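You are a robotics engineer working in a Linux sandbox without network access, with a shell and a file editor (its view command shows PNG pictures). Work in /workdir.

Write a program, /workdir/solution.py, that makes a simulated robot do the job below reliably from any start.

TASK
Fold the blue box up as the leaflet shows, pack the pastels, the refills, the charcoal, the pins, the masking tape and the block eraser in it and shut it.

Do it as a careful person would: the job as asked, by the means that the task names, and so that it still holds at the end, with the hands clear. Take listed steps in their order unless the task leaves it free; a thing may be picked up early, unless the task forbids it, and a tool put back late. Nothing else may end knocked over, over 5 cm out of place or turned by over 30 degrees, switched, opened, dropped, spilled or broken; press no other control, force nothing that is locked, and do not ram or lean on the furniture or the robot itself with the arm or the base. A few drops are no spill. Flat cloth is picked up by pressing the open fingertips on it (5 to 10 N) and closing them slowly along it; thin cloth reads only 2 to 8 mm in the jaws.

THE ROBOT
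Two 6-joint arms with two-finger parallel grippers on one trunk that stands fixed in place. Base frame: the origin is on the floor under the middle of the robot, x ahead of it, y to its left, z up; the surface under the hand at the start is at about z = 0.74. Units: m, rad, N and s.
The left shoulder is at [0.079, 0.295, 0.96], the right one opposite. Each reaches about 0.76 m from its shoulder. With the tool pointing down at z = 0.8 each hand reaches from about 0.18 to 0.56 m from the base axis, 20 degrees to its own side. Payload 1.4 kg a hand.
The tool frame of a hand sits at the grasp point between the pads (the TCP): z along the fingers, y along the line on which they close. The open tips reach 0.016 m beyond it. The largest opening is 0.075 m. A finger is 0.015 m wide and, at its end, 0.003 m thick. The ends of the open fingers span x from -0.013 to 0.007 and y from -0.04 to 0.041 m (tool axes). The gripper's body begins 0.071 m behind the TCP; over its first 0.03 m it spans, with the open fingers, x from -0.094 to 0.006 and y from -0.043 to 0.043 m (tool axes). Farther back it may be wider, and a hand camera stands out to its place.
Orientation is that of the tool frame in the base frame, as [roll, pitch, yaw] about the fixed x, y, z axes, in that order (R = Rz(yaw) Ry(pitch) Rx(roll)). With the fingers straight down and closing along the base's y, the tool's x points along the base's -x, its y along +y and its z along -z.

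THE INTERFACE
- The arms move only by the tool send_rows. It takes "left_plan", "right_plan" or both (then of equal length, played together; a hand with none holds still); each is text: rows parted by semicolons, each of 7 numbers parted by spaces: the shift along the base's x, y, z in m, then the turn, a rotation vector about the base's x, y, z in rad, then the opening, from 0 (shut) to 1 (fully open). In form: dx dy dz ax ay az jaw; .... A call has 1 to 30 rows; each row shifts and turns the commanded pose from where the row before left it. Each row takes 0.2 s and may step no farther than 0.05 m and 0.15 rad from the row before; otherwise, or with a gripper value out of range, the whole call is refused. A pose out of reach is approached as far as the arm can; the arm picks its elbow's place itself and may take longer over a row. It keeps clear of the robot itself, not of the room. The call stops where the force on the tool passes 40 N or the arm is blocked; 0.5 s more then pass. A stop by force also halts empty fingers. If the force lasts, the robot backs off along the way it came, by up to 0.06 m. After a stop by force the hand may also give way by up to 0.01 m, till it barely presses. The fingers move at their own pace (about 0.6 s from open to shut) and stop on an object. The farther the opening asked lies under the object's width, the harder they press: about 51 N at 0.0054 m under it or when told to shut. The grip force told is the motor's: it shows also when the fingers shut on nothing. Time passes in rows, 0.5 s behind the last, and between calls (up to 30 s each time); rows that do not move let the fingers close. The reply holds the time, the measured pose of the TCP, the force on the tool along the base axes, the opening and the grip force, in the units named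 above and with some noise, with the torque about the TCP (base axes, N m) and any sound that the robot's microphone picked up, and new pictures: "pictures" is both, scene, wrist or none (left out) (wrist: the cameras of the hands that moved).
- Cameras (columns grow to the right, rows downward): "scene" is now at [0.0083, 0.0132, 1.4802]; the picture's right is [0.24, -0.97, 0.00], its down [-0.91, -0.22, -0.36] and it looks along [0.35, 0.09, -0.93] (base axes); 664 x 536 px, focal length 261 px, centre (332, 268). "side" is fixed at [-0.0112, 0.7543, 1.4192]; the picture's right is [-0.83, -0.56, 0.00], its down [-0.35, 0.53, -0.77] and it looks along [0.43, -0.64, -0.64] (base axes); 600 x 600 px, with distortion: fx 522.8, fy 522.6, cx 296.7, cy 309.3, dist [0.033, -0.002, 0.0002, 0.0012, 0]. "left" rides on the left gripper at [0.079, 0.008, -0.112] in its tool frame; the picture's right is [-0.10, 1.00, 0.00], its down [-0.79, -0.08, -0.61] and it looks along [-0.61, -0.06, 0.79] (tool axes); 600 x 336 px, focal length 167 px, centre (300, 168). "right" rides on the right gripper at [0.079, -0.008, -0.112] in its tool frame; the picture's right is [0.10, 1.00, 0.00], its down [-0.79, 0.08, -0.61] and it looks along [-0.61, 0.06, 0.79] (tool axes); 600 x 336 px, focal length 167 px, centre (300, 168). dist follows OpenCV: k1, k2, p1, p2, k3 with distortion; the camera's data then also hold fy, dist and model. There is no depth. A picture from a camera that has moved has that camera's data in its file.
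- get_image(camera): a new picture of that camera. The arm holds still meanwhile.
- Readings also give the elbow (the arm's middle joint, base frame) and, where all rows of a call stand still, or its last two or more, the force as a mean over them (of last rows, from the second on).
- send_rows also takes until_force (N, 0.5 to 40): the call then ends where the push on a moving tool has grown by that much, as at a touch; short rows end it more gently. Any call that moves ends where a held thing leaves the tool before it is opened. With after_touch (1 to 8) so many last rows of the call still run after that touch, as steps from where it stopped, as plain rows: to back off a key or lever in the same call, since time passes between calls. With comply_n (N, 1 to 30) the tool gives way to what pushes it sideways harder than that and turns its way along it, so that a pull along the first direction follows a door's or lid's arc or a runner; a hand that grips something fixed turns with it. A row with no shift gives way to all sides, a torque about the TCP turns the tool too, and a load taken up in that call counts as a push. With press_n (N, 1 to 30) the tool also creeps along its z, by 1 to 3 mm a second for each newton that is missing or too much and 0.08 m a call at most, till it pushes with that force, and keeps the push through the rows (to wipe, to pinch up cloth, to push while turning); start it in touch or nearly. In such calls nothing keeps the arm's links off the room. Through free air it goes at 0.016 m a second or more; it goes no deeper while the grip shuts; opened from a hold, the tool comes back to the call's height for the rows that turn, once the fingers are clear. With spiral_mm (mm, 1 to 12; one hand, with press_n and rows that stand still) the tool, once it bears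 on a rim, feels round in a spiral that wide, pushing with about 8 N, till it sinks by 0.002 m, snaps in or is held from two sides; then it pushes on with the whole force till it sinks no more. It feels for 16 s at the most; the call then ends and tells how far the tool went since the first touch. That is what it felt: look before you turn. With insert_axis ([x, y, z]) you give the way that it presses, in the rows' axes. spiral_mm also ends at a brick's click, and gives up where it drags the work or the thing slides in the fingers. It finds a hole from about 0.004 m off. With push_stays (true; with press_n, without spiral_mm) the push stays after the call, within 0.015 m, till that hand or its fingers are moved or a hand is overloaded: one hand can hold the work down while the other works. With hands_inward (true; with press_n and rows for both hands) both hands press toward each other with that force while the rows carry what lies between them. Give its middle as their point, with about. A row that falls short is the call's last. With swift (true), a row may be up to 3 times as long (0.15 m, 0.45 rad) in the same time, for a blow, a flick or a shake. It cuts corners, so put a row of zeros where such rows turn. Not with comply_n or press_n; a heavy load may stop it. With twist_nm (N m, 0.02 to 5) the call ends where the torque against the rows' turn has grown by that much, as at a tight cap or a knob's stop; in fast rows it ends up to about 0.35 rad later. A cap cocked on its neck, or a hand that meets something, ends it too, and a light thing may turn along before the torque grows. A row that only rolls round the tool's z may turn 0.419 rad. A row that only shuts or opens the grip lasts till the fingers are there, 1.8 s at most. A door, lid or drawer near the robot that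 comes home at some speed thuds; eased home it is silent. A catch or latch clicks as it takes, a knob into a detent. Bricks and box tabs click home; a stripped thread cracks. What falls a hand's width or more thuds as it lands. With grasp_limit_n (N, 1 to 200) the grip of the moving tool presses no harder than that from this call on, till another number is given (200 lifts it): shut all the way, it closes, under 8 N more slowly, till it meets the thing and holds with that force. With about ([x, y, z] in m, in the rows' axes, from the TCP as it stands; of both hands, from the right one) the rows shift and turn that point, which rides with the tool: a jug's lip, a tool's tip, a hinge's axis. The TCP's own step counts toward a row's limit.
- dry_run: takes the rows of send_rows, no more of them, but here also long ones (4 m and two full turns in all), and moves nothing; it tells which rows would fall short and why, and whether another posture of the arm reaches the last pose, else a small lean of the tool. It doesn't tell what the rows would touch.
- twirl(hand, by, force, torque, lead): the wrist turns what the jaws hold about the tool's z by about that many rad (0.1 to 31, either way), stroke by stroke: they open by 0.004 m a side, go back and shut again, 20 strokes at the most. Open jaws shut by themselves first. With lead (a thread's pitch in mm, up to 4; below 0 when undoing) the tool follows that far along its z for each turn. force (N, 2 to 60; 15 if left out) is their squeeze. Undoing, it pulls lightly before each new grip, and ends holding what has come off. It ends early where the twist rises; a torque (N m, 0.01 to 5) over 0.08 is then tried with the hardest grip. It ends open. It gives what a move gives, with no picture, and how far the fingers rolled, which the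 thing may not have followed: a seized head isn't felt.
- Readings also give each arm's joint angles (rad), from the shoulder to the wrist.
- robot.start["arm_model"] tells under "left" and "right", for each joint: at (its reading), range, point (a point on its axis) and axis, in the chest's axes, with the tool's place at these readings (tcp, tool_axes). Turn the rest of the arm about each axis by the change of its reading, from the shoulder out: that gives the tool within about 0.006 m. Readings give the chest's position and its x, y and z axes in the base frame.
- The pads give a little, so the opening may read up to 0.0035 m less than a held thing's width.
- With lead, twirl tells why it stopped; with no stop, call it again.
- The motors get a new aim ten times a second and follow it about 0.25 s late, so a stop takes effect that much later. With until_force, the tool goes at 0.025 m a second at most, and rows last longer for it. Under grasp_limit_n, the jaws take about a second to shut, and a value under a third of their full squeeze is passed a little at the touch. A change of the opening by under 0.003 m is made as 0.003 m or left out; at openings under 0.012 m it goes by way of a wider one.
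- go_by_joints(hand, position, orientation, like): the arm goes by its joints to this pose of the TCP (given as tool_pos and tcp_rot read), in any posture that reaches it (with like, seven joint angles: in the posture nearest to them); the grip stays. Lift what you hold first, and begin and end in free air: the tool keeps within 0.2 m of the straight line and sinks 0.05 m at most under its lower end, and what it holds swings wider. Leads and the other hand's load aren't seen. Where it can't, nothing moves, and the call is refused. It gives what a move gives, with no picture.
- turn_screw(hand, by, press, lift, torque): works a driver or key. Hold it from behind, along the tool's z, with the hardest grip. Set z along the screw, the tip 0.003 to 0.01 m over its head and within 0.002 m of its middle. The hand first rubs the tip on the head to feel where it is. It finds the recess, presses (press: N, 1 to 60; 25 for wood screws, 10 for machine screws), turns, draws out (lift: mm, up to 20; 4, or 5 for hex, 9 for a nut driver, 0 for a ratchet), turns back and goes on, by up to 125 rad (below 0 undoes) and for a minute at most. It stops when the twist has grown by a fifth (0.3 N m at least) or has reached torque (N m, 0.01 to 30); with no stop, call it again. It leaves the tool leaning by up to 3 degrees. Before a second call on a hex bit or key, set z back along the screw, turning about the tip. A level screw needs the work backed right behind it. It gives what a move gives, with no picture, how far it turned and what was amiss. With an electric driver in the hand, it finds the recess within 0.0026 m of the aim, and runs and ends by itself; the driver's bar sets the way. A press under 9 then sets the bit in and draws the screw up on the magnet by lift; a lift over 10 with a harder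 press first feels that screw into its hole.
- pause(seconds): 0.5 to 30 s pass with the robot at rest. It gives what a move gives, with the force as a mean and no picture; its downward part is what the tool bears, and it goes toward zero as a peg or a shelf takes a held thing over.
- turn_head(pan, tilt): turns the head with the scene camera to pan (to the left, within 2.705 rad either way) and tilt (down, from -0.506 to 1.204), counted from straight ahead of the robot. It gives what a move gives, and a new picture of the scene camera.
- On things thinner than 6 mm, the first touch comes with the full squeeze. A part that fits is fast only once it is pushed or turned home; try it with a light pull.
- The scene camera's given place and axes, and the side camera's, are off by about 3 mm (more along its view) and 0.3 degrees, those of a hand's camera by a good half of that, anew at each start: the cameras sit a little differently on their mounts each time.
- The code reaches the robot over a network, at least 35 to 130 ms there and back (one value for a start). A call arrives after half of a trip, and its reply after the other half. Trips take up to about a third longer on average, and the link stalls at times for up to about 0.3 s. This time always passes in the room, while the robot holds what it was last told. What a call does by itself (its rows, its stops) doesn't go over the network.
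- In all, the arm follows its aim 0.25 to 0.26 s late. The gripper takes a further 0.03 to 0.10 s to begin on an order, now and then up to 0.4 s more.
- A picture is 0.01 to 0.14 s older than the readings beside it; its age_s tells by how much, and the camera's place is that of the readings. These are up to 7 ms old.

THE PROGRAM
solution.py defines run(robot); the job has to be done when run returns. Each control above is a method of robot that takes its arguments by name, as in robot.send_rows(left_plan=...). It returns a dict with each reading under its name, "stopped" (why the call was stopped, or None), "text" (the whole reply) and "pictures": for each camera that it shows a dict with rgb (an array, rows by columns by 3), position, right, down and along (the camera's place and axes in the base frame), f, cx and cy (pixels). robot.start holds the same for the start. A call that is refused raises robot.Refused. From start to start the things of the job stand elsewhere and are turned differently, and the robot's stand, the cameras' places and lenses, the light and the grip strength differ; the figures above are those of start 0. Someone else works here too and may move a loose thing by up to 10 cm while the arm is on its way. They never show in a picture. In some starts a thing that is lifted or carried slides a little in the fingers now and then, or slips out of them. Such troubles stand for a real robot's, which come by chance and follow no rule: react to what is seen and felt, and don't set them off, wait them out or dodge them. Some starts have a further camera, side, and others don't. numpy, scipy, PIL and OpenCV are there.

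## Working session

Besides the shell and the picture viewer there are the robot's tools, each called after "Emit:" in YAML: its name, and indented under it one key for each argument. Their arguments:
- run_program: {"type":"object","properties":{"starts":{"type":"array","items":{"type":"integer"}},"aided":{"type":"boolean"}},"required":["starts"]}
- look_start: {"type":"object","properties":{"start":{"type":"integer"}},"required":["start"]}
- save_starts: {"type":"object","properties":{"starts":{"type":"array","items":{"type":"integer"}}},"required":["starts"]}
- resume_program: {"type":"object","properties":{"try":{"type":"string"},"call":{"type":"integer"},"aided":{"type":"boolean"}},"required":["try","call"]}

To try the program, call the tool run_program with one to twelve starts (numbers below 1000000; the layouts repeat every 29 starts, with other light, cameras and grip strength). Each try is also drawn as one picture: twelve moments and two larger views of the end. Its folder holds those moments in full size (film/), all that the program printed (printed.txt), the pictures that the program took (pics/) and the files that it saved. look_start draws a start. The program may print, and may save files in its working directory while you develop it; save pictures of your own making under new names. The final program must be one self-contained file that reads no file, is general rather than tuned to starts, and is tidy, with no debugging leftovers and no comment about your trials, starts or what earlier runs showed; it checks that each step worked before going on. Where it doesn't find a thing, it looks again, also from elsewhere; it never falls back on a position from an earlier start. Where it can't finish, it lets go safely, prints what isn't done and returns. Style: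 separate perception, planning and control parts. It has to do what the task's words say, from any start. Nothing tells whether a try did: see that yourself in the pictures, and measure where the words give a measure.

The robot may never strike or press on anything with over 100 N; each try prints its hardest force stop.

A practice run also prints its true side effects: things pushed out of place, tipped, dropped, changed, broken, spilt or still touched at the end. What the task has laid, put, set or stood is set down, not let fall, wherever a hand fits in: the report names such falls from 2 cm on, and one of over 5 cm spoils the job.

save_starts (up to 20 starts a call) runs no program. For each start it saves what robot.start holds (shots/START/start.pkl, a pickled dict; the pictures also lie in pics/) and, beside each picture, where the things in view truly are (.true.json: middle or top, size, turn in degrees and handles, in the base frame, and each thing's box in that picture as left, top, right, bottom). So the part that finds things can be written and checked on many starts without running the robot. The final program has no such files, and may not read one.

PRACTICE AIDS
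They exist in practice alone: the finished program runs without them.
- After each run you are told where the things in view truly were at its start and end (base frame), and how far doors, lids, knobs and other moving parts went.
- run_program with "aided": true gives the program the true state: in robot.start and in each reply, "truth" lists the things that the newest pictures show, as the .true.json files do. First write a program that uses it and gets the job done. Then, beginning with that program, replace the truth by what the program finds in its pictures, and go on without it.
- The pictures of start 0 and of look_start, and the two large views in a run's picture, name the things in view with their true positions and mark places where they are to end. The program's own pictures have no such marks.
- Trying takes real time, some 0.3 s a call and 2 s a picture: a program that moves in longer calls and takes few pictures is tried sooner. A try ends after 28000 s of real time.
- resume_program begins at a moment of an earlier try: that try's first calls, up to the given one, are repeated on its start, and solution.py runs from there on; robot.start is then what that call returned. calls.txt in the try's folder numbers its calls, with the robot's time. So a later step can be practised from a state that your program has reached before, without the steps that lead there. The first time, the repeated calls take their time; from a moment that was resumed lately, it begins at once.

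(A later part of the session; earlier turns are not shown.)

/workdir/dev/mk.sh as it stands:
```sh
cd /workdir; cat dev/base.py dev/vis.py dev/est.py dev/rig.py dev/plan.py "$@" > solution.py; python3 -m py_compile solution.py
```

Emit:
run_program:
  starts: [174,175,172,177,150,151,152,124]
  aided: true

```text
start 174: the program ran to its end; ended at 1664 s after 765 calls; force stops 2, the hardest at 47 N; side effects: none; picture: runs/117_start174/film.png
truly, at the start (base frame, m): blue box middle [0.448, -0.008, 0.741], turned 14.0 degrees; pastels middle [0.371, 0.411, 0.753], turned -77.0 degrees; blue box inside top [0.448, -0.006, 0.743], turned 14.0 degrees; refills middle [0.54, -0.274, 0.753], turned 94.0 degrees; charcoal middle [0.455, 0.424, 0.753], turned -87.0 degrees; pins middle [0.455, -0.274, 0.753], turned 84.0 degrees; masking tape middle [0.539, 0.437, 0.754], turned -78.0 degrees; block eraser middle [0.37, -0.273, 0.753], turned 93.0 degrees; blue box left front ear middle [0.356, -0.134, 0.741], turned to -0.0 degrees (shut 90.0, open 0.0); blue box left side middle [0.331, -0.037, 0.741], turned to 0.0 degrees (shut 90.0, open 0.0); blue box left lid wing middle [0.295, 0.153, 0.741], turned to 0.0 degrees (shut 90.0, open 0.0); blue box front wall middle [0.472, -0.103, 0.741], turned to -0.0 degrees (shut 90.0, open 0.0); blue box left back ear middle [0.308, 0.057, 0.741], turned to 0.0 degrees (shut 90.0, open 0.0); blue box wall top middle [0.478, -0.129, 0.741], turned to -0.0 degrees (shut 90.0, open 0.0); blue box inner wall middle [0.485, -0.155, 0.741], turned to -0.0 degrees (shut 90.0, open 0.0); blue box lid middle [0.402, 0.177, 0.741], turned to 0.0 degrees (shut 90.0, open 0.0)
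truly, at the end (base frame, m): blue box middle [0.373, -0.077, 0.741], turned 2.0 degrees; pastels middle [0.329, -0.052, 0.751], turned -178.0 degrees; blue box inside top [0.373, -0.076, 0.743], turned 2.0 degrees; refills middle [0.418, -0.094, 0.751], turned 2.0 degrees; charcoal middle [0.332, -0.108, 0.751], turned 2.0 degrees; pins middle [0.429, -0.049, 0.751], turned 85.0 degrees; masking tape middle [0.386, -0.044, 0.752], turned -80.0 degrees; block eraser middle [0.417, -0.117, 0.751], turned 179.0 degrees; felt pad middle [0.455, 0.424, 0.742], turned -81.0 degrees; cork pad middle [0.455, -0.274, 0.742], turned 90.0 degrees; blue box left front ear middle [0.308, -0.15, 0.765], turned to 89.6 degrees (shut 90.0, open 0.0); blue box wall top middle [0.376, -0.148, 0.788], turned to 94.1 degrees (shut 90.0, open 0.0); blue box front wall middle [0.376, -0.152, 0.765], turned to 89.5 degrees (shut 90.0, open 0.0); blue box inner wall middle [0.376, -0.145, 0.765], turned to 86.3 degrees (shut 90.0, open 0.0); blue box lid flap middle [0.375, -0.14, 0.771], turned to 86.0 degrees (shut 90.0, open 0.0); blue box right front ear middle [0.443, -0.146, 0.765], turned to 89.6 degrees (shut 90.0, open 0.0)
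truly, parts that move: blue box left front ear turns from 90 (shut) to 0 (open) degrees: -0 at the start, -65.5 to 146 on the way, 89.6 at the end; blue box left side turns from 90 (shut) to 0 (open) degrees: 0 at the start, 0 to 158.7 on the way, 89.7 at the end; blue box left lid wing turns from 90 (shut) to 0 (open) degrees: 0 at the start, 0 to 149.5 on the way, 87.7 at the end; blue box front wall turns from 90 (shut) to 0 (open) degrees: -0 at the start, -0.6 to 90.5 on the way, 89.5 at the end; blue box left back ear turns from 90 (shut) to 0 (open) degrees: 0 at the start, -35.5 to 156.2 on the way, 89.5 at the end; blue box wall top turns from 90 (shut) to 0 (open) degrees: -0 at the start, -5.1 to 116.9 on the way, 94.1 at the end; blue box inner wall turns from 90 (shut) to 0 (open) degrees: -0 at the start, -0.1 to 125.1 on the way, 86.3 at the end; blue box lid turns from 90 (shut) to 0 (open) degrees: 0 at the start, -0.6 to 94.1 on the way, 92.2 at the end
| 0@12 pi:16 sw:84 sw:91 | 1@65 [Trouble stopped in row 10 (right hand): the force on the tool passed] pi:0 [Trouble stopped in row 10 (right hand): the force on the tool passed] pi:7 pi:21 sw:86 | 2@163 <l:73/88 sw:95 | 3@196 <l:87 | 4@198 tu:86 | 5@218 tu:85 | 6@239 tu:-21 tu:91 | 7@284 tu:89 | 8@303 pi:3/11 pi:18 cr:26,85/65,2/25 tu:89,99/80,74/99 pr:90 | 9@416 pi:18 sw:76 | 10@452 pi:20 sw:89 | 11@498 pi:20 sw:85 | 12@533 pas:-2+1 y2 | 13@551 ref:+3-0 y0 | 14@573 cha:+3-2 y2 | 15@604 pin:-3+1 y0 | 16@623 mas:+8-2 y0 | 17@641 [Trouble no sign of the block eraser] blo:+1+3 y1 | 18@665 <l:86 | 19@671 <l:86 | 20@674 | 21@679 li:13 pu:39 | 22@714 cl:97,86/94 pr:86/94 pr:95 | END@764 t=1664 cpu=173

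start 175: the program ran to its end; ended at 1478 s after 695 calls; force stops 0; side effects: none; picture: runs/117_start175/film.png
truly, at the start (base frame, m): blue box middle [0.463, -0.062, 0.741], turned 42.0 degrees; pastels middle [0.514, 0.29, 0.753], turned 92.0 degrees; blue box inside top [0.462, -0.06, 0.743], turned 42.0 degrees; refills middle [0.359, -0.353, 0.753], turned 174.0 degrees; charcoal middle [0.429, 0.293, 0.753], turned 82.0 degrees; pins middle [0.344, -0.436, 0.753], turned 164.0 degrees; masking tape middle [0.344, 0.296, 0.754], turned 91.0 degrees; block eraser middle [0.329, -0.52, 0.753], turned 173.0 degrees; blue box left side middle [0.373, -0.141, 0.741], turned to 0.0 degrees (shut 90.0, open 0.0); blue box left back ear middle [0.309, -0.068, 0.741], turned to 0.0 degrees (shut 90.0, open 0.0); felt pad middle [0.429, 0.293, 0.742], turned 88.0 degrees; blue box left front ear middle [0.44, -0.216, 0.741], turned to -0.0 degrees (shut 90.0, open 0.0); blue box left lid wing middle [0.253, 0.01, 0.741], turned to 0.0 degrees (shut 90.0, open 0.0); blue box back wall middle [0.398, 0.012, 0.741], turned to -0.0 degrees (shut 90.0, open 0.0); blue box front wall middle [0.528, -0.135, 0.741], turned to -0.0 degrees (shut 90.0, open 0.0); blue box lid middle [0.337, 0.081, 0.741], turned to -0.0 degrees (shut 90.0, open 0.0)
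truly, at the end (base frame, m): blue box middle [0.366, -0.114, 0.741], turned -3.0 degrees; pastels middle [0.318, -0.085, 0.751], turned -3.0 degrees; blue box inside top [0.366, -0.113, 0.743], turned -3.0 degrees; refills middle [0.404, -0.135, 0.751], turned 178.0 degrees; pins middle [0.424, -0.092, 0.751], turned 161.0 degrees; masking tape middle [0.385, -0.078, 0.752], turned 88.0 degrees; block eraser middle [0.403, -0.159, 0.751], turned -1.0 degrees; cork pad middle [0.344, -0.436, 0.742], turned 170.0 degrees; felt pad middle [0.432, 0.296, 0.742], turned 88.0 degrees; blue box wall top middle [0.363, -0.185, 0.788], turned to 93.5 degrees (shut 90.0, open 0.0); blue box left front ear middle [0.295, -0.182, 0.765], turned to 89.6 degrees (shut 90.0, open 0.0); blue box front wall middle [0.363, -0.189, 0.765], turned to 89.4 degrees (shut 90.0, open 0.0); blue box inner wall middle [0.363, -0.181, 0.765], turned to 85.7 degrees (shut 90.0, open 0.0); blue box lid flap middle [0.363, -0.177, 0.769], turned to 86.8 degrees (shut 90.0, open 0.0); blue box right front ear middle [0.43, -0.188, 0.765], turned to 89.6 degrees (shut 90.0, open 0.0); blue box left side middle [0.269, -0.11, 0.765], turned to 89.8 degrees (shut 90.0, open 0.0)
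truly, parts that move: blue box left side turns from 90 (shut) to 0 (open) degrees: 0 at the start, 0 to 148.5 on the way, 89.8 at the end; blue box left back ear turns from 90 (shut) to 0 (open) degrees: 0 at the start, -29.1 to 156.1 on the way, 90.1 at the end; blue box left front ear turns from 90 (shut) to 0 (open) degrees: -0 at the start, -28.5 to 145.6 on the way, 89.6 at the end; blue box left lid wing turns from 90 (shut) to 0 (open) degrees: 0 at the start, 0 to 155.2 on the way, 90.3 at the end; blue box back wall turns from 90 (shut) to 0 (open) degrees: -0 at the start, -1.3 to 90.6 on the way, 87.8 at the end; blue box front wall turns from 90 (shut) to 0 (open) degrees: -0 at the start, -0.2 to 90.5 on the way, 89.4 at the end; blue box lid turns from 90 (shut) to 0 (open) degrees: -0 at the start, -0.5 to 94.7 on the way, 92.8 at the end; blue box lid flap turns from 90 (shut) to 0 (open) degrees: 0 at the start, 0 to 141.8 on the way, 86.8 at the end
| 0@12 pi:15 sw:88/85 | 1@90 pi:12 pi:25 sw:84 sw:88 | 2@163 <l:84 sw:90 | 3@189 <l:87 | 4@191 tu:84 | 5@212 tu:84 | 6@231 tu:90 | 7@249 tu:88 | 8@269 pi:3/8 pi:15/18 cr:29,80/57,2/30 tu:89,106/82,38/97 pr:90 | 9@363 pi:20 sw:75 | 10@403 pi:17 sw:91 | 11@440 pi:13 pi:26 sw:89 | 12@487 pas:-1+1 y0 | 13@506 ref:+1-1 y2 | 14@524 cha:+15+0 y0 | 15@543 pin:-3+1 y0 | 16@561 mas:+3+3 y0 | 17@583 blo:-1+7 y2 | 18@602 <l:91 | 19@605 <l:89 | 20@607 | 21@609 li:12 pu:38 | 22@643 cl:93,88/94 pr:89/95 pr:93 | END@694 t=1478 cpu=108

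start 172: the program ran to its end; ended at 1534 s after 743 calls; force stops 0; side effects: none; picture: runs/117_start172/film.png
truly, at the start (base frame, m): blue box middle [0.437, 0.067, 0.741], turned -6.0 degrees; pastels middle [0.503, 0.459, 0.753], turned -117.0 degrees; blue box inside top [0.437, 0.069, 0.743], turned -6.0 degrees; refills middle [0.351, -0.376, 0.753], turned -4.0 degrees; charcoal middle [0.576, 0.414, 0.753], turned -127.0 degrees; pins middle [0.362, -0.291, 0.753], turned -14.0 degrees; masking tape middle [0.648, 0.37, 0.754], turned -118.0 degrees; block eraser middle [0.374, -0.207, 0.753], turned -5.0 degrees; blue box left back ear middle [0.328, 0.177, 0.741], turned to 0.0 degrees (shut 90.0, open 0.0); blue box left front ear middle [0.306, -0.019, 0.741], turned to -0.0 degrees (shut 90.0, open 0.0); blue box back wall middle [0.447, 0.164, 0.741], turned to -0.0 degrees (shut 90.0, open 0.0); blue box left lid wing middle [0.349, 0.271, 0.741], turned to 0.0 degrees (shut 90.0, open 0.0); blue box inner wall middle [0.42, -0.083, 0.741], turned to 0.0 degrees (shut 90.0, open 0.0); blue box wall top middle [0.423, -0.057, 0.741], turned to -0.0 degrees (shut 90.0, open 0.0); blue box lid middle [0.458, 0.256, 0.741], turned to 0.0 degrees (shut 90.0, open 0.0); blue box front wall middle [0.426, -0.03, 0.741], turned to -0.0 degrees (shut 90.0, open 0.0)
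truly, at the end (base frame, m): blue box middle [0.358, -0.077, 0.741], turned 0.0 degrees; pastels middle [0.313, -0.051, 0.751], turned -179.0 degrees; blue box inside top [0.358, -0.076, 0.743], turned 0.0 degrees; refills middle [0.401, -0.094, 0.751], turned 0.0 degrees; charcoal middle [0.311, -0.104, 0.751], turned -180.0 degrees; pins middle [0.413, -0.052, 0.751], turned -13.0 degrees; masking tape middle [0.372, -0.04, 0.752], turned -118.0 degrees; block eraser middle [0.403, -0.119, 0.751], turned 1.0 degrees; cork pad middle [0.362, -0.292, 0.742], turned -8.0 degrees; blue box left front ear middle [0.291, -0.149, 0.765], turned to 89.6 degrees (shut 90.0, open 0.0); blue box wall top middle [0.359, -0.148, 0.788], turned to 95.0 degrees (shut 90.0, open 0.0); blue box front wall middle [0.359, -0.152, 0.765], turned to 89.5 degrees (shut 90.0, open 0.0); blue box lid flap middle [0.359, -0.14, 0.772], turned to 86.3 degrees (shut 90.0, open 0.0); blue box inner wall middle [0.359, -0.145, 0.765], turned to 85.5 degrees (shut 90.0, open 0.0); felt pad middle [0.576, 0.414, 0.742], turned -121.0 degrees; handset back shell middle [0.553, -0.59, 0.75], turned -90.0 degrees
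truly, parts that move: blue box left back ear turns from 90 (shut) to 0 (open) degrees: 0 at the start, -28 to 157 on the way, 89.4 at the end; blue box left front ear turns from 90 (shut) to 0 (open) degrees: -0 at the start, -27.8 to 146.3 on the way, 89.6 at the end; blue box back wall turns from 90 (shut) to 0 (open) degrees: -0 at the start, -2.2 to 90.6 on the way, 88.7 at the end; blue box left lid wing turns from 90 (shut) to 0 (open) degrees: 0 at the start, 0 to 147.7 on the way, 87.7 at the end; blue box inner wall turns from 90 (shut) to 0 (open) degrees: 0 at the start, -0.1 to 115.9 on the way, 85.5 at the end; blue box wall top turns from 90 (shut) to 0 (open) degrees: -0 at the start, -5.4 to 115.3 on the way, 95 at the end; blue box lid turns from 90 (shut) to 0 (open) degrees: 0 at the start, -0.4 to 93.5 on the way, 91.8 at the end; blue box front wall turns from 90 (shut) to 0 (open) degrees: -0 at the start, -0.3 to 90.5 on the way, 89.5 at the end
| 0@12 pi:48/18 sw:18 sw:89 | 1@115 pi:19 sw:85 | 2@149 <l:85 sw:92/88 | 3@172 <l:86 | 4@177 tu:84 | 5@195 tu:84 | 6@223 tu:90 | 7@243 tu:88 | 8@262 pi:8 pi:22 cr:43/29,17/65,56/22 tu:89,107/83,86/96 pr:90 | 9@383 pi:20 sw:75 | 10@415 pi:38/19 sw:13/19 pi:33 sw:86 | 11@496 pi:17 sw:89 | 12@533 pas:+4+0 y2 | 13@552 ref:+1-0 y2 | 14@572 cha:-4+0 y2 | 15@591 pin:-5-1 y0 | 16@612 mas:+1+2 y0 | 17@631 blo:+1+4 y0 | 18@651 <l:85 | 19@654 <l:90 | 20@656 | 21@658 li:12 pu:38 | 22@692 cl:93,89/93 pr:88/93 pr:92 | END@742 t=1534 cpu=122

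start 177: the program ran to its end; ended at 1730 s after 786 calls; force stops 1, the hardest at 44 N; side effects: none; picture: runs/117_start177/film.png
truly, at the start (base frame, m): blue box middle [0.386, -0.085, 0.741], turned -24.0 degrees; pastels middle [0.402, 0.311, 0.753], turned -100.0 degrees; blue box inside top [0.387, -0.084, 0.743], turned -24.0 degrees; refills middle [0.38, -0.385, 0.753], turned -81.0 degrees; charcoal middle [0.484, 0.291, 0.753], turned -110.0 degrees; pins middle [0.465, -0.378, 0.753], turned -91.0 degrees; masking tape middle [0.567, 0.271, 0.754], turned -101.0 degrees; block eraser middle [0.55, -0.371, 0.753], turned -82.0 degrees; blue box left back ear middle [0.316, 0.052, 0.741], turned to 0.0 degrees (shut 90.0, open 0.0); blue box left lid wing middle [0.364, 0.136, 0.741], turned to 0.0 degrees (shut 90.0, open 0.0); blue box left side middle [0.276, -0.036, 0.741], turned to 0.0 degrees (shut 90.0, open 0.0); blue box back wall middle [0.426, 0.004, 0.741], turned to -0.0 degrees (shut 90.0, open 0.0); blue box lid middle [0.463, 0.089, 0.741], turned to 0.0 degrees (shut 90.0, open 0.0); blue box lid flap middle [0.499, 0.169, 0.741], turned to 0.0 degrees (shut 90.0, open 0.0); blue box left front ear middle [0.236, -0.128, 0.741], turned to -0.0 degrees (shut 90.0, open 0.0); blue box right lid wing middle [0.565, 0.047, 0.741], turned to 0.0 degrees (shut 90.0, open 0.0)
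truly, at the end (base frame, m): blue box middle [0.369, -0.096, 0.741], turned 0.0 degrees; pastels middle [0.323, -0.071, 0.751], turned 1.0 degrees; blue box inside top [0.369, -0.094, 0.743], turned 0.0 degrees; refills middle [0.412, -0.114, 0.751], turned 0.0 degrees; charcoal middle [0.33, -0.124, 0.751], turned 0.0 degrees; pins middle [0.429, -0.069, 0.751], turned 177.0 degrees; masking tape middle [0.384, -0.061, 0.752], turned -100.0 degrees; block eraser middle [0.413, -0.142, 0.751], turned 2.0 degrees; cork pad middle [0.465, -0.378, 0.742], turned -85.0 degrees; blue box left front ear middle [0.302, -0.167, 0.765], turned to 89.6 degrees (shut 90.0, open 0.0); blue box wall top middle [0.37, -0.167, 0.788], turned to 92.7 degrees (shut 90.0, open 0.0); blue box front wall middle [0.37, -0.17, 0.765], turned to 89.4 degrees (shut 90.0, open 0.0); felt pad middle [0.489, 0.297, 0.742], turned -103.0 degrees; blue box lid flap middle [0.37, -0.159, 0.771], turned to 87.5 degrees (shut 90.0, open 0.0); blue box inner wall middle [0.37, -0.163, 0.765], turned to 86.5 degrees (shut 90.0, open 0.0); rocker button middle [0.53, -0.53, 0.748], turned -90.0 degrees
truly, parts that move: blue box left back ear turns from 90 (shut) to 0 (open) degrees: 0 at the start, -25.2 to 156.1 on the way, 89.4 at the end; blue box left lid wing turns from 90 (shut) to 0 (open) degrees: 0 at the start, 0 to 151.3 on the way, 88 at the end; blue box left side turns from 90 (shut) to 0 (open) degrees: 0 at the start, 0 to 146.9 on the way, 89.7 at the end; blue box back wall turns from 90 (shut) to 0 (open) degrees: -0 at the start, -5.4 to 90.6 on the way, 87.4 at the end; blue box lid turns from 90 (shut) to 0 (open) degrees: 0 at the start, -0.4 to 95.1 on the way, 91.9 at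 the end; blue box lid flap turns from 90 (shut) to 0 (open) degrees: 0 at the start, 0 to 147.5 on the way, 87.5 at the end; blue box left front ear turns from 90 (shut) to 0 (open) degrees: -0 at the start, -24.8 to 145.5 on the way, 89.6 at the end; blue box right lid wing turns from 90 (shut) to 0 (open) degrees: 0 at the start, 0 to 152.8 on the way, 89 at the end
| 0@12 pi:18 sw:86 | 1@45 [Trouble stopped in row 10 (right hand): the force on the tool passed] pi:14 sw:83 sw:87 | 2@110 <l:86 | 3@113 <l:85/90 sw:87/93 | 4@144 tu:83 | 5@171 tu:85 | 6@191 tu:90 | 7@211 tu:88 | 8@241 pi:1/7 pi:12/16 pi:20 cr:44,45/35,16/26 tu:54,9/39,97/69 cr:21/30,82/46,-3/25 tu:88,106/79,19/100 pr:90 | 9@446 pi:20 sw:76 | 10@481 pi:15 sw:88 | 11@518 pi:18 sw:90 | 12@553 pas:+3-1 y2 | 13@572 ref:+3+0 y2 | 14@590 cha:+8-2 y0 | 15@612 pin:-8-0 y0 pin:-0+2 y0 | 16@645 mas:-0-0 y0 | 17@666 blo:+1+3 y4 | 18@684 <l:87 | 19@687 <l:90 | 20@689 | 21@699 li:13 pu:38 | 22@733 cl:89,95 pr:87/95 pr:96/92 | END@785 t=1730 cpu=174

start 150: the program ran to its end; ended at 1435 s after 662 calls; force stops 0; side effects: none; picture: runs/117_start150/film.png
truly, at the start (base frame, m): blue box middle [0.441, -0.107, 0.741], turned 6.0 degrees; pastels middle [0.598, 0.316, 0.753], turned 93.0 degrees; blue box inside top [0.441, -0.105, 0.743], turned 6.0 degrees; refills middle [0.484, -0.518, 0.753], turned 32.0 degrees; charcoal middle [0.513, 0.318, 0.753], turned 83.0 degrees; pins middle [0.444, -0.443, 0.753], turned 22.0 degrees; masking tape middle [0.428, 0.32, 0.754], turned 92.0 degrees; block eraser middle [0.404, -0.368, 0.753], turned 31.0 degrees; blue box left front ear middle [0.332, -0.219, 0.741], turned to -0.0 degrees (shut 90.0, open 0.0); blue box left side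 middle [0.321, -0.119, 0.741], turned to 0.0 degrees (shut 90.0, open 0.0); blue box wall top middle [0.454, -0.231, 0.741], turned to -0.0 degrees (shut 90.0, open 0.0); blue box front wall middle [0.451, -0.204, 0.741], turned to -0.0 degrees (shut 90.0, open 0.0); blue box inner wall middle [0.456, -0.257, 0.741], turned to 0.0 degrees (shut 90.0, open 0.0); blue box left back ear middle [0.312, -0.022, 0.741], turned to 0.0 degrees (shut 90.0, open 0.0); cork pad middle [0.444, -0.443, 0.742], turned 28.0 degrees; felt pad middle [0.513, 0.318, 0.742], turned 89.0 degrees
truly, at the end (base frame, m): blue box middle [0.391, -0.084, 0.741], turned 5.0 degrees; pastels middle [0.346, -0.063, 0.751], turned -175.0 degrees; blue box inside top [0.391, -0.082, 0.743], turned 5.0 degrees; refills middle [0.433, -0.099, 0.751], turned 4.0 degrees; charcoal middle [0.352, -0.114, 0.751], turned 5.0 degrees; pins middle [0.446, -0.056, 0.751], turned 27.0 degrees; masking tape middle [0.403, -0.05, 0.76], turned 96.0 degrees; block eraser middle [0.436, -0.125, 0.751], turned -178.0 degrees; cork pad middle [0.444, -0.443, 0.742], turned 28.0 degrees; blue box left front ear middle [0.329, -0.16, 0.765], turned to 89.6 degrees (shut 90.0, open 0.0); blue box wall top middle [0.397, -0.155, 0.788], turned to 92.4 degrees (shut 90.0, open 0.0); felt pad middle [0.514, 0.321, 0.742], turned 88.0 degrees; blue box front wall middle [0.397, -0.158, 0.765], turned to 89.4 degrees (shut 90.0, open 0.0); blue box inner wall middle [0.396, -0.151, 0.765], turned to 86.8 degrees (shut 90.0, open 0.0); blue box lid flap middle [0.396, -0.146, 0.77], turned to 87.1 degrees (shut 90.0, open 0.0); rocker button middle [0.58, -0.53, 0.748], turned -90.0 degrees
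truly, parts that move: blue box left front ear turns from 90 (shut) to 0 (open) degrees: -0 at the start, -30.3 to 145.4 on the way, 89.6 at the end; blue box left side turns from 90 (shut) to 0 (open) degrees: 0 at the start, 0 to 148.8 on the way, 89.7 at the end; blue box wall top turns from 90 (shut) to 0 (open) degrees: -0 at the start, -2.7 to 93.8 on the way, 92.4 at the end; blue box front wall turns from 90 (shut) to 0 (open) degrees: -0 at the start, -0.1 to 90.5 on the way, 89.4 at the end; blue box inner wall turns from 90 (shut) to 0 (open) degrees: 0 at the start, 0 to 111.3 on the way, 86.8 at the end; blue box left back ear turns from 90 (shut) to 0 (open) degrees: 0 at the start, -30.9 to 156.1 on the way, 89.4 at the end; blue box lid flap turns from 90 (shut) to 0 (open) degrees: 0 at the start, 0 to 143 on the way, 87.1 at the end; blue box lid turns from 90 (shut) to 0 (open) degrees: 0 at the start, -0.5 to 94.8 on the way, 92.5 at the end
| 0@12 pi:14 sw:88 | 1@46 pi:15 sw:84 sw:87 | 2@111 <l:85 sw:91 | 3@139 <l:88 | 4@145 tu:84 | 5@164 tu:85 | 6@185 tu:89 | 7@204 tu:89 | 8@223 pi:6 pi:16 cr:26/30,73/47,10/33 tu:88,103/79,7/100 pr:89 | 9@313 pi:20 sw:74 | 10@355 pi:18 sw:89 | 11@400 pi:18 sw:90 | 12@436 pas:+7-1 y0 pas:+5+0 y0 | 13@456 ref:+2-0 y0 | 14@475 cha:+5+0 y0 | 15@494 pin:-2-1 y0 | 16@512 mas:+6-2 y0 | 17@530 blo:-0+5 y4 | 18@551 <l:90 | 19@557 <l:90 | 20@560 blo:+0+4 y4 blo:+1-3 y6 | 21@572 li:13 pu:37 | 22@609 cl:94,87/94 pr:89/95 pr:93 | END@661 t=1435 cpu=128

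start 151: the program ran to its end; ended at 1785 s after 852 calls; force stops 1, the hardest at 48 N; side effects: none; picture: runs/117_start151/film.png
truly, at the start (base frame, m): blue box middle [0.444, -0.031, 0.741], turned -11.0 degrees; pastels middle [0.505, 0.389, 0.753], turned 85.0 degrees; blue box inside top [0.444, -0.029, 0.743], turned -11.0 degrees; refills middle [0.486, -0.365, 0.753], turned 68.0 degrees; charcoal middle [0.421, 0.403, 0.753], turned 75.0 degrees; pins middle [0.41, -0.328, 0.753], turned 58.0 degrees; masking tape middle [0.337, 0.416, 0.754], turned 84.0 degrees; block eraser middle [0.333, -0.291, 0.753], turned 67.0 degrees; blue box left front ear middle [0.307, -0.106, 0.741], turned to -0.0 degrees (shut 90.0, open 0.0); blue box left back ear middle [0.344, 0.088, 0.741], turned to 0.0 degrees (shut 90.0, open 0.0); blue box left lid wing middle [0.372, 0.18, 0.741], turned to 0.0 degrees (shut 90.0, open 0.0); blue box left side middle [0.326, -0.008, 0.741], turned to 0.0 degrees (shut 90.0, open 0.0); blue box front wall middle [0.425, -0.127, 0.741], turned to -0.0 degrees (shut 90.0, open 0.0); blue box wall top middle [0.42, -0.153, 0.741], turned to -0.0 degrees (shut 90.0, open 0.0); blue box inner wall middle [0.415, -0.179, 0.741], turned to 0.0 degrees (shut 90.0, open 0.0); blue box back wall middle [0.462, 0.065, 0.741], turned to -0.0 degrees (shut 90.0, open 0.0)
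truly, at the end (base frame, m): blue box middle [0.379, -0.091, 0.741], turned 9.0 degrees; pastels middle [0.329, -0.073, 0.751], turned 8.0 degrees; blue box inside top [0.379, -0.09, 0.743], turned 9.0 degrees; refills middle [0.424, -0.101, 0.751], turned 9.0 degrees; charcoal middle [0.346, -0.123, 0.751], turned 8.0 degrees; pins middle [0.432, -0.06, 0.751], turned 67.0 degrees; masking tape middle [0.389, -0.054, 0.752], turned 90.0 degrees; block eraser middle [0.428, -0.13, 0.751], turned -174.0 degrees; felt pad middle [0.421, 0.402, 0.742], turned 81.0 degrees; cork pad middle [0.41, -0.328, 0.742], turned 64.0 degrees; blue box left front ear middle [0.323, -0.172, 0.765], turned to 89.6 degrees (shut 90.0, open 0.0); blue box wall top middle [0.39, -0.161, 0.788], turned to 92.0 degrees (shut 90.0, open 0.0); blue box front wall middle [0.391, -0.165, 0.765], turned to 89.4 degrees (shut 90.0, open 0.0); blue box inner wall middle [0.389, -0.158, 0.765], turned to 87.1 degrees (shut 90.0, open 0.0); blue box lid flap middle [0.389, -0.153, 0.77], turned to 87.2 degrees (shut 90.0, open 0.0); rocker button middle [0.58, -0.43, 0.748], turned -90.0 degrees
truly, parts that move: blue box left front ear turns from 90 (shut) to 0 (open) degrees: -0 at the start, -43.9 to 146.1 on the way, 89.6 at the end; blue box left back ear turns from 90 (shut) to 0 (open) degrees: 0 at the start, -44.3 to 156.7 on the way, 90.1 at the end; blue box left lid wing turns from 90 (shut) to 0 (open) degrees: 0 at the start, -0.1 to 155.6 on the way, 90.3 at the end; blue box left side turns from 90 (shut) to 0 (open) degrees: 0 at the start, 0 to 152.5 on the way, 89.7 at the end; blue box front wall turns from 90 (shut) to 0 (open) degrees: -0 at the start, -0.5 to 90.6 on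 the way, 89.4 at the end; blue box wall top turns from 90 (shut) to 0 (open) degrees: -0 at the start, -0.2 to 93.4 on the way, 92 at the end; blue box inner wall turns from 90 (shut) to 0 (open) degrees: 0 at the start, -6.3 to 124.4 on the way, 87.1 at the end; blue box back wall turns from 90 (shut) to 0 (open) degrees: -0 at the start, -0.4 to 90.5 on the way, 87.9 at the end
| 0@12 pi:36/19 sw:18 sw:84 sw:92 | 1@128 pi:16 sw:87 | 2@161 <l:90 | 3@164 <l:84 sw:87 | 4@189 tu:84 | 5@208 tu:83 | 6@228 tu:91 | 7@247 tu:88 | 8@266 pi:4 pi:10 pi:14 pi:21 cr:25,17/6,43/52 tu:53,32,74 cr:29,62/46,13/26 tu:89,99/77,74/102 pr:89 | 9@490 pi:16 sw:76 | 10@523 pi:15 [Trouble stopped in row 3 (left hand): the force on the tool passed i] sw:8 pi:25 sw:90 | 11@598 pi:19 sw:85 | 12@634 pas:+0-0 y0 | 13@653 ref:+1+1 y0 | 14@673 cha:+8+1 y0 | 15@694 pin:-2+0 y0 | 16@712 mas:+0+0 y0 | 17@732 blo:+0+0 y3 | 18@751 <l:92 | 19@754 <l:85 | 20@756 | 21@758 li:12 pu:38 | 22@796 cl:94/87,97/93 pr:91/94 pr:94 | END@851 t=1785 cpu=133

start 152: the program ran to its end; ended at 1438 s after 705 calls; force stops 0; side effects: none; picture: runs/117_start152/film.png
truly, at the start (base frame, m): blue box middle [0.463, -0.107, 0.741], turned 12.0 degrees; pastels middle [0.578, 0.291, 0.753], turned 76.0 degrees; blue box inside top [0.463, -0.106, 0.743], turned 12.0 degrees; refills middle [0.314, -0.414, 0.753], turned -84.0 degrees; charcoal middle [0.498, 0.317, 0.753], turned 66.0 degrees; pins middle [0.399, -0.411, 0.753], turned -94.0 degrees; masking tape middle [0.417, 0.343, 0.754], turned 75.0 degrees; block eraser middle [0.484, -0.408, 0.753], turned -85.0 degrees; blue box left side middle [0.346, -0.132, 0.741], turned to 0.0 degrees (shut 90.0, open 0.0); blue box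 left front ear middle [0.366, -0.23, 0.741], turned to -0.0 degrees (shut 90.0, open 0.0); blue box left back ear middle [0.326, -0.037, 0.741], turned to 0.0 degrees (shut 90.0, open 0.0); blue box front wall middle [0.483, -0.203, 0.741], turned to -0.0 degrees (shut 90.0, open 0.0); blue box wall top middle [0.489, -0.229, 0.741], turned to -0.0 degrees (shut 90.0, open 0.0); blue box back wall middle [0.443, -0.012, 0.741], turned to -0.0 degrees (shut 90.0, open 0.0); blue box left lid wing middle [0.316, 0.059, 0.741], turned to 0.0 degrees (shut 90.0, open 0.0); blue box inner wall middle [0.494, -0.255, 0.741], turned to 0.0 degrees (shut 90.0, open 0.0)
truly, at the end (base frame, m): blue box middle [0.357, -0.085, 0.741], turned -5.0 degrees; pastels middle [0.31, -0.053, 0.751], turned 176.0 degrees; blue box inside top [0.358, -0.084, 0.743], turned -5.0 degrees; refills middle [0.398, -0.107, 0.751], turned -6.0 degrees; charcoal middle [0.313, -0.108, 0.751], turned -6.0 degrees; pins middle [0.416, -0.066, 0.751], turned -98.0 degrees; masking tape middle [0.374, -0.049, 0.752], turned 40.0 degrees; block eraser middle [0.394, -0.131, 0.751], turned -4.0 degrees; cork pad middle [0.399, -0.411, 0.742], turned -88.0 degrees; blue box wall top middle [0.351, -0.156, 0.789], turned to 86.7 degrees (shut 90.0, open 0.0); felt pad middle [0.499, 0.32, 0.742], turned 71.0 degrees; blue box left front ear middle [0.284, -0.15, 0.765], turned to 89.6 degrees (shut 90.0, open 0.0); blue box front wall middle [0.351, -0.159, 0.765], turned to 89.4 degrees (shut 90.0, open 0.0); blue box lid flap middle [0.352, -0.148, 0.773], turned to 88.1 degrees (shut 90.0, open 0.0); blue box inner wall middle [0.352, -0.152, 0.766], turned to 92.4 degrees (shut 90.0, open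 0.0); blue box right front ear middle [0.419, -0.162, 0.765], turned to 89.6 degrees (shut 90.0, open 0.0)
truly, parts that move: blue box left side turns from 90 (shut) to 0 (open) degrees: 0 at the start, 0 to 144.6 on the way, 89.6 at the end; blue box left front ear turns from 90 (shut) to 0 (open) degrees: -0 at the start, -18.8 to 145.7 on the way, 89.6 at the end; blue box left back ear turns from 90 (shut) to 0 (open) degrees: 0 at the start, -19.2 to 156.3 on the way, 89.8 at the end; blue box front wall turns from 90 (shut) to 0 (open) degrees: -0 at the start, -0.4 to 90.5 on the way, 89.4 at the end; blue box wall top turns from 90 (shut) to 0 (open) degrees: -0 at the start, -2.4 to 93.8 on the way, 86.7 at the end; blue box back wall turns from 90 (shut) to 0 (open) degrees: -0 at the start, -2 to 90.6 on the way, 87.4 at the end; blue box left lid wing turns from 90 (shut) to 0 (open) degrees: 0 at the start, 0 to 153.7 on the way, 89.4 at the end; blue box inner wall turns from 90 (shut) to 0 (open) degrees: 0 at the start, 0 to 113.3 on the way, 92.4 at the end
| 0@12 pi:10 pi:26 sw:88/85 | 1@101 pi:11 pi:23 sw:85 | 2@152 <l:86 | 3@154 <l:85 | 4@156 tu:85 | 5@176 tu:84 | 6@196 tu:89 | 7@215 tu:90 | 8@235 pi:8/12 pi:13/18 pi:31 cr:28,68/52,17/30 tu:90,78,43/100 pr:90 | 9@358 pi:19 sw:77 | 10@392 pi:19 sw:89 | 11@438 pi:17 sw:88 | 12@473 pas:+7+1 y2 pas:-2+2 y1 | 13@510 ref:+3+0 y1 | 14@529 cha:+3+0 y1 | 15@549 pin:-2-0 y0 | 16@568 mas:-1+1 y0 | 17@590 blo:-0+4 y3 | 18@608 <l:90 | 19@611 <l:88 | 20@613 | 21@615 li:12 pu:38 | 22@650 cl:96,85/93 pr:91 pr:85/91 | END@704 t=1438 cpu=110

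start 124: the program ran to its end; ended at 1485 s after 690 calls; force stops 0; side effects: none; picture: runs/117_start124/film.png
truly, at the start (base frame, m): blue box middle [0.389, -0.069, 0.741], turned -10.0 degrees; pastels middle [0.442, 0.316, 0.753], turned -68.0 degrees; blue box inside top [0.389, -0.067, 0.743], turned -10.0 degrees; refills middle [0.335, -0.362, 0.753], turned -89.0 degrees; charcoal middle [0.523, 0.342, 0.753], turned -78.0 degrees; pins middle [0.419, -0.366, 0.753], turned -99.0 degrees; masking tape middle [0.603, 0.368, 0.754], turned -69.0 degrees; block eraser middle [0.504, -0.37, 0.753], turned -90.0 degrees; blue box left lid wing middle [0.314, 0.14, 0.741], turned to 0.0 degrees (shut 90.0, open 0.0); blue box left front ear middle [0.253, -0.147, 0.741], turned to -0.0 degrees (shut 90.0, open 0.0); blue box left back ear middle [0.287, 0.047, 0.741], turned to 0.0 degrees (shut 90.0, open 0.0); blue box left side middle [0.27, -0.048, 0.741], turned to 0.0 degrees (shut 90.0, open 0.0); blue box front wall middle [0.372, -0.165, 0.741], turned to -0.0 degrees (shut 90.0, open 0.0); blue box wall top middle [0.367, -0.192, 0.741], turned to -0.0 degrees (shut 90.0, open 0.0); blue box lid middle [0.422, 0.118, 0.741], turned to 0.0 degrees (shut 90.0, open 0.0); blue box inner wall middle [0.363, -0.218, 0.741], turned to 0.0 degrees (shut 90.0, open 0.0)
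truly, at the end (base frame, m): blue box middle [0.367, -0.074, 0.741], turned -8.0 degrees; pastels middle [0.323, -0.041, 0.751], turned -7.0 degrees; blue box inside top [0.367, -0.073, 0.743], turned -8.0 degrees; refills middle [0.404, -0.098, 0.751], turned -8.0 degrees; charcoal middle [0.321, -0.099, 0.751], turned -8.0 degrees; pins middle [0.425, -0.057, 0.751], turned -107.0 degrees; masking tape middle [0.387, -0.039, 0.752], turned -77.0 degrees; block eraser middle [0.403, -0.126, 0.751], turned -7.0 degrees; cork pad middle [0.419, -0.366, 0.742], turned -93.0 degrees; rocker button middle [0.53, -0.48, 0.748], turned -90.0 degrees; felt pad middle [0.523, 0.345, 0.742], turned -73.0 degrees; blue box wall top middle [0.358, -0.145, 0.788], turned to 90.6 degrees (shut 90.0, open 0.0); square button middle [0.53, -0.535, 0.748], turned -90.0 degrees; blue box left front ear middle [0.291, -0.136, 0.765], turned to 89.6 degrees (shut 90.0, open 0.0); blue box front wall middle [0.357, -0.148, 0.765], turned to 89.4 degrees (shut 90.0, open 0.0); blue box inner wall middle [0.358, -0.141, 0.765], turned to 88.5 degrees (shut 90.0, open 0.0)
truly, parts that move: blue box left lid wing turns from 90 (shut) to 0 (open) degrees: 0 at the start, 0 to 149.9 on the way, 87.7 at the end; blue box left front ear turns from 90 (shut) to 0 (open) degrees: -0 at the start, -26.2 to 145.2 on the way, 89.6 at the end; blue box left back ear turns from 90 (shut) to 0 (open) degrees: 0 at the start, -26.7 to 157 on the way, 90 at the end; blue box left side turns from 90 (shut) to 0 (open) degrees: 0 at the start, 0 to 147.4 on the way, 89.7 at the end; blue box front wall turns from 90 (shut) to 0 (open) degrees: -0 at the start, -0.1 to 90.5 on the way, 89.4 at the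 end; blue box wall top turns from 90 (shut) to 0 (open) degrees: -0 at the start, -2 to 92 on the way, 90.6 at the end; blue box lid turns from 90 (shut) to 0 (open) degrees: 0 at the start, -0.5 to 94.8 on the way, 93 at the end; blue box inner wall turns from 90 (shut) to 0 (open) degrees: 0 at the start, 0 to 110.4 on the way, 88.5 at the end
| 0@12 pi:15 sw:76 sw:87 | 1@68 pi:17 sw:84 sw:86 | 2@133 <l:87 | 3@139 <l:85 sw:88 | 4@164 tu:84 | 5@184 tu:85 | 6@203 tu:90 | 7@221 tu:90 | 8@241 pi:5/9 pi:16 cr:29,72/48,9/34 tu:89,106/79,16/100 pr:90 | 9@349 pi:19 sw:76 | 10@382 pi:10 pi:26 sw:87 | 11@427 pi:18 sw:89 | 12@461 pas:+1+1 y1 | 13@480 ref:+2+1 y1 | 14@499 cha:+3-3 y1 | 15@518 pin:-6-1 y0 | 16@536 mas:+2+2 y0 | 17@555 blo:-0+2 y3 | 18@573 <l:87 | 19@576 <l:89 | 20@578 | 21@602 li:13 pu:38 | 22@635 cl:87,94 pr:93 pr:94 | END@689 t=1485 cpu=122
```

```bash
cd /workdir; ls; wc -l src/*; cat d2/mk.sh; ls runs | tail -12
```

```text
__pycache__
d2
dev
pics
runs
shots
solution.py
src
src_bak_080
src_bak_093
start0
tmp
   111 src/a_geometry.py
   279 src/b_models.py
   582 src/c_perception.py
    99 src/d_items.py
   929 src/e_planning.py
   188 src/f_control.py
   279 src/g_workcell.py
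   321 src/h_skills.py
   171 src/k_job.py
  2959 total
# mk.sh ["python settings"] : development build;  mk.sh final : the program itself
cd /workdir; python3 - "$1" <<'P'
import glob,sys
s='\n\n\n'.join(open(f).read().strip('\n') for f in sorted(glob.glob('src/[a-z]_*.py')))+'\n'
if sys.argv[1]!='final': s+=open('d2/hooks.py').read()+sys.argv[1]+'\n'
open('solution.py','w').write(s); compile(s,'solution.py','exec')
P
113_start143
114_start121
115_start145
116_start123
117_start124
117_start150
117_start151
117_start152
117_start172
117_start174
117_start175
117_start177
```

```bash
cd /workdir; cp -r src src_bak_117; cat src/k_job.py
```

```text
# ======================================================================================
# The job
# ======================================================================================

def attempt(cell, ranges, skill, *arguments):
    """Try a skill; then, with the hands off, see how the creases that it moves have come to rest."""
    ran_through = True
    try:
        skill(cell, *arguments)
        cell.unhold()
    except Trouble as trouble:
        ran_through = False
        cell.let_go()
        if isinstance(trouble, Lost):
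            cell.find_box(ranges)
    try:
        cell.measure(ranges)
    except Trouble:
        cell.let_go()
    return ran_through


def lift_panel(cell, name, enough=14):
    for _ in range(12):
        if cell.box.angles[name] >= enough:
            return True
        attempt(cell, {name: (0, 48, 8)}, pinch_up, name)
    return cell.box.angles[name] >= 0.75 * enough


def raise_panel(cell, name, peak, seconds, enough):
    """Bend a panel so far that it springs back no farther than to the angle that is enough."""
    for allowance in (0, 0, 1, 2, 3, 4, 5):
        if cell.box.angles[name] >= enough - allowance:
            return True
        if not lift_panel(cell, name):
            return False
        attempt(cell, {name: (0, 0.62 * peak, 9)}, sweep_over, name, peak, seconds)
        if cell.box.angles[name] > enough - 8:
            peak = min(peak + 5, 166)
    return cell.box.angles[name] >= enough - 6


def check_panel(cell, name, *fold):
    attempt(cell, {name: (50, 100, 10)}, lambda cell: None)
    return raise_panel(cell, name, *fold)


def fold_ear(cell, name, peak, wanted, enough):
    for _ in range(5):
        attempt(cell, {name: (-10, 110, 10)}, turn_ear, name, peak)
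        angle = cell.box.angles[name]
        if angle >= enough:
            return True
        if angle > wanted - 25:
            peak = min(peak + (wanted - angle) / 0.6, 170)
    return angle >= enough - 4


def lock_front_wall(cell):
    """Its two tabs click as they go home."""
    ranges = dict(zip(STRIP, [(0, 90, 15), (9, 99, 30), (8, 98, 18)]))
    for _ in range(6):
        if not is_upright(cell.box.angles):
            if not is_raised(strip_angles(cell)):
                lift_panel(cell, "inner", 15)
            if not attempt(cell, ranges, crack_strip):
                continue
        attempt(cell, ranges, tuck_strip)
        if cell.rig.clicks >= 2 or is_upright(cell.box.angles):
            cell.belief.expect_angles(dict(zip(STRIP, (89.5, 87, 92))), 1)
            attempt(cell, {"front": (30, 90, 15)}, press_home, *WALL_TOP)
            if cell.rig.clicks >= 2 and is_upright(cell.box.angles):
                return True
    return is_upright(cell.box.angles)


def pack(cell, item):
    """Put an item in its slot.  One that lies in the box, but askew, is taken up again a few times."""
    sightings = []
    for _ in range(12):
        try:
            if item not in cell.packed and not cell.find_items(item):
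                continue
            spot = cell.spots[item]
            if is_inside(spot) and (is_stowed(item, spot, cell.packed) or sum(map(is_inside, sightings)) >= 3):
                return True
            sure = any(max(offset(item, spot, earlier)) < 8 for earlier in sightings)
            sightings.append(spot)
            stow(cell, item, sure)
        except Trouble as trouble:
            cell.let_go()
            cell.note(item, None)
            if isinstance(trouble, Lost):
                cell.find_box()
    return False


def check_contents(cell):
    """Look the packed box over, and set right what is missing or in the way of the lid."""
    for _ in range(3):
        for item in cell.look_inside():
            cell.note(item, None)
        amiss = [item for item in ITEMS if item not in cell.packed or not is_clear(item, cell.packed[item])]
        if not amiss:
            break
        if not all(pack(cell, item) for item in amiss):
            return False
    return True


def raise_back_wall(cell):
    for _ in range(8):
        attempt(cell, {"back": (0, 60, 6)}, lift_lid if cell.box.angles["back"] < 10 else push_lid_up)
        if cell.box.angles["back"] >= 33:
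            return True
    return False


def shut_box(cell):
    """The lid stays down only with its flap tucked in."""
    for _ in range(5):
        attempt(cell, {"back": (30, 90, 15), "lid": (0, 96, 12)}, close_lid)
        if cell.box.angles["back"] + cell.box.angles["lid"] > 160:
            cell.belief.expect_angles({"back": 87.5, "lid": 90}, 1)
            home = [attempt(cell, {"lid": (54, 96, 6)}, press_home, *press) for press in (LID_EDGE, WALL_TOP)]
            if cell.box.angles["lid"] > 78:
                return home[0]
    return False


SIDE_FOLD = 155, 8, 85      # degrees to bend, seconds to hold, and degrees to keep
WING_FOLD = 152, 5, 85      # a wing that leans outward would land on the side wall
FLAP_FOLD = 136, 0, 56
WALL_TOP = -69, 24          # where along v to press, and how hard
LID_EDGE = -52, 10
STEPS = [
    *((f"raise the {side} side wall", raise_panel, side, *SIDE_FOLD) for side in SIDES),
    *((f"check the {side} side wall", check_panel, side, *SIDE_FOLD) for side in SIDES),
    *((f"turn in the {side} front ear", fold_ear, f"{side} front ear", 146, 84, 74) for side in SIDES),
    *((f"turn in the {side} back ear", fold_ear, f"{side} back ear", 157, 91, 87) for side in SIDES),
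    ("lock the front wall", lock_front_wall),
    ("fold the lid flap", raise_panel, "flap", *FLAP_FOLD),
    *((f"fold the {side} lid wing", raise_panel, f"{side} wing", *WING_FOLD) for side in SIDES),
    *((f"pack the {item.name}", pack, item) for item in ITEMS),
    *((f"check the {side} lid wing", check_panel, f"{side} wing", *WING_FOLD) for side in SIDES),
    ("check the contents", check_contents),
    ("raise the back wall", raise_back_wall),
    ("shut the lid", shut_box)]


def carry_out(cell, step, *arguments):
    for _ in range(3):
        try:
            return step(cell, *arguments)
        except Trouble:
            cell.let_go()
    return False


def run(robot):
    cell, left = Workcell(robot), list(STEPS)
    try:
        cell.get_ready()
        while left and carry_out(cell, *left[0][1:]):
            del left[0]
        cell.park(*HANDS)
    except (Trouble, Unfinished) as reason:
        print("Stopped:", reason)
        cell.let_go()
    print("Not done: " + "; ".join(step[0] for step in left) if left else "The box is packed and shut.")
```

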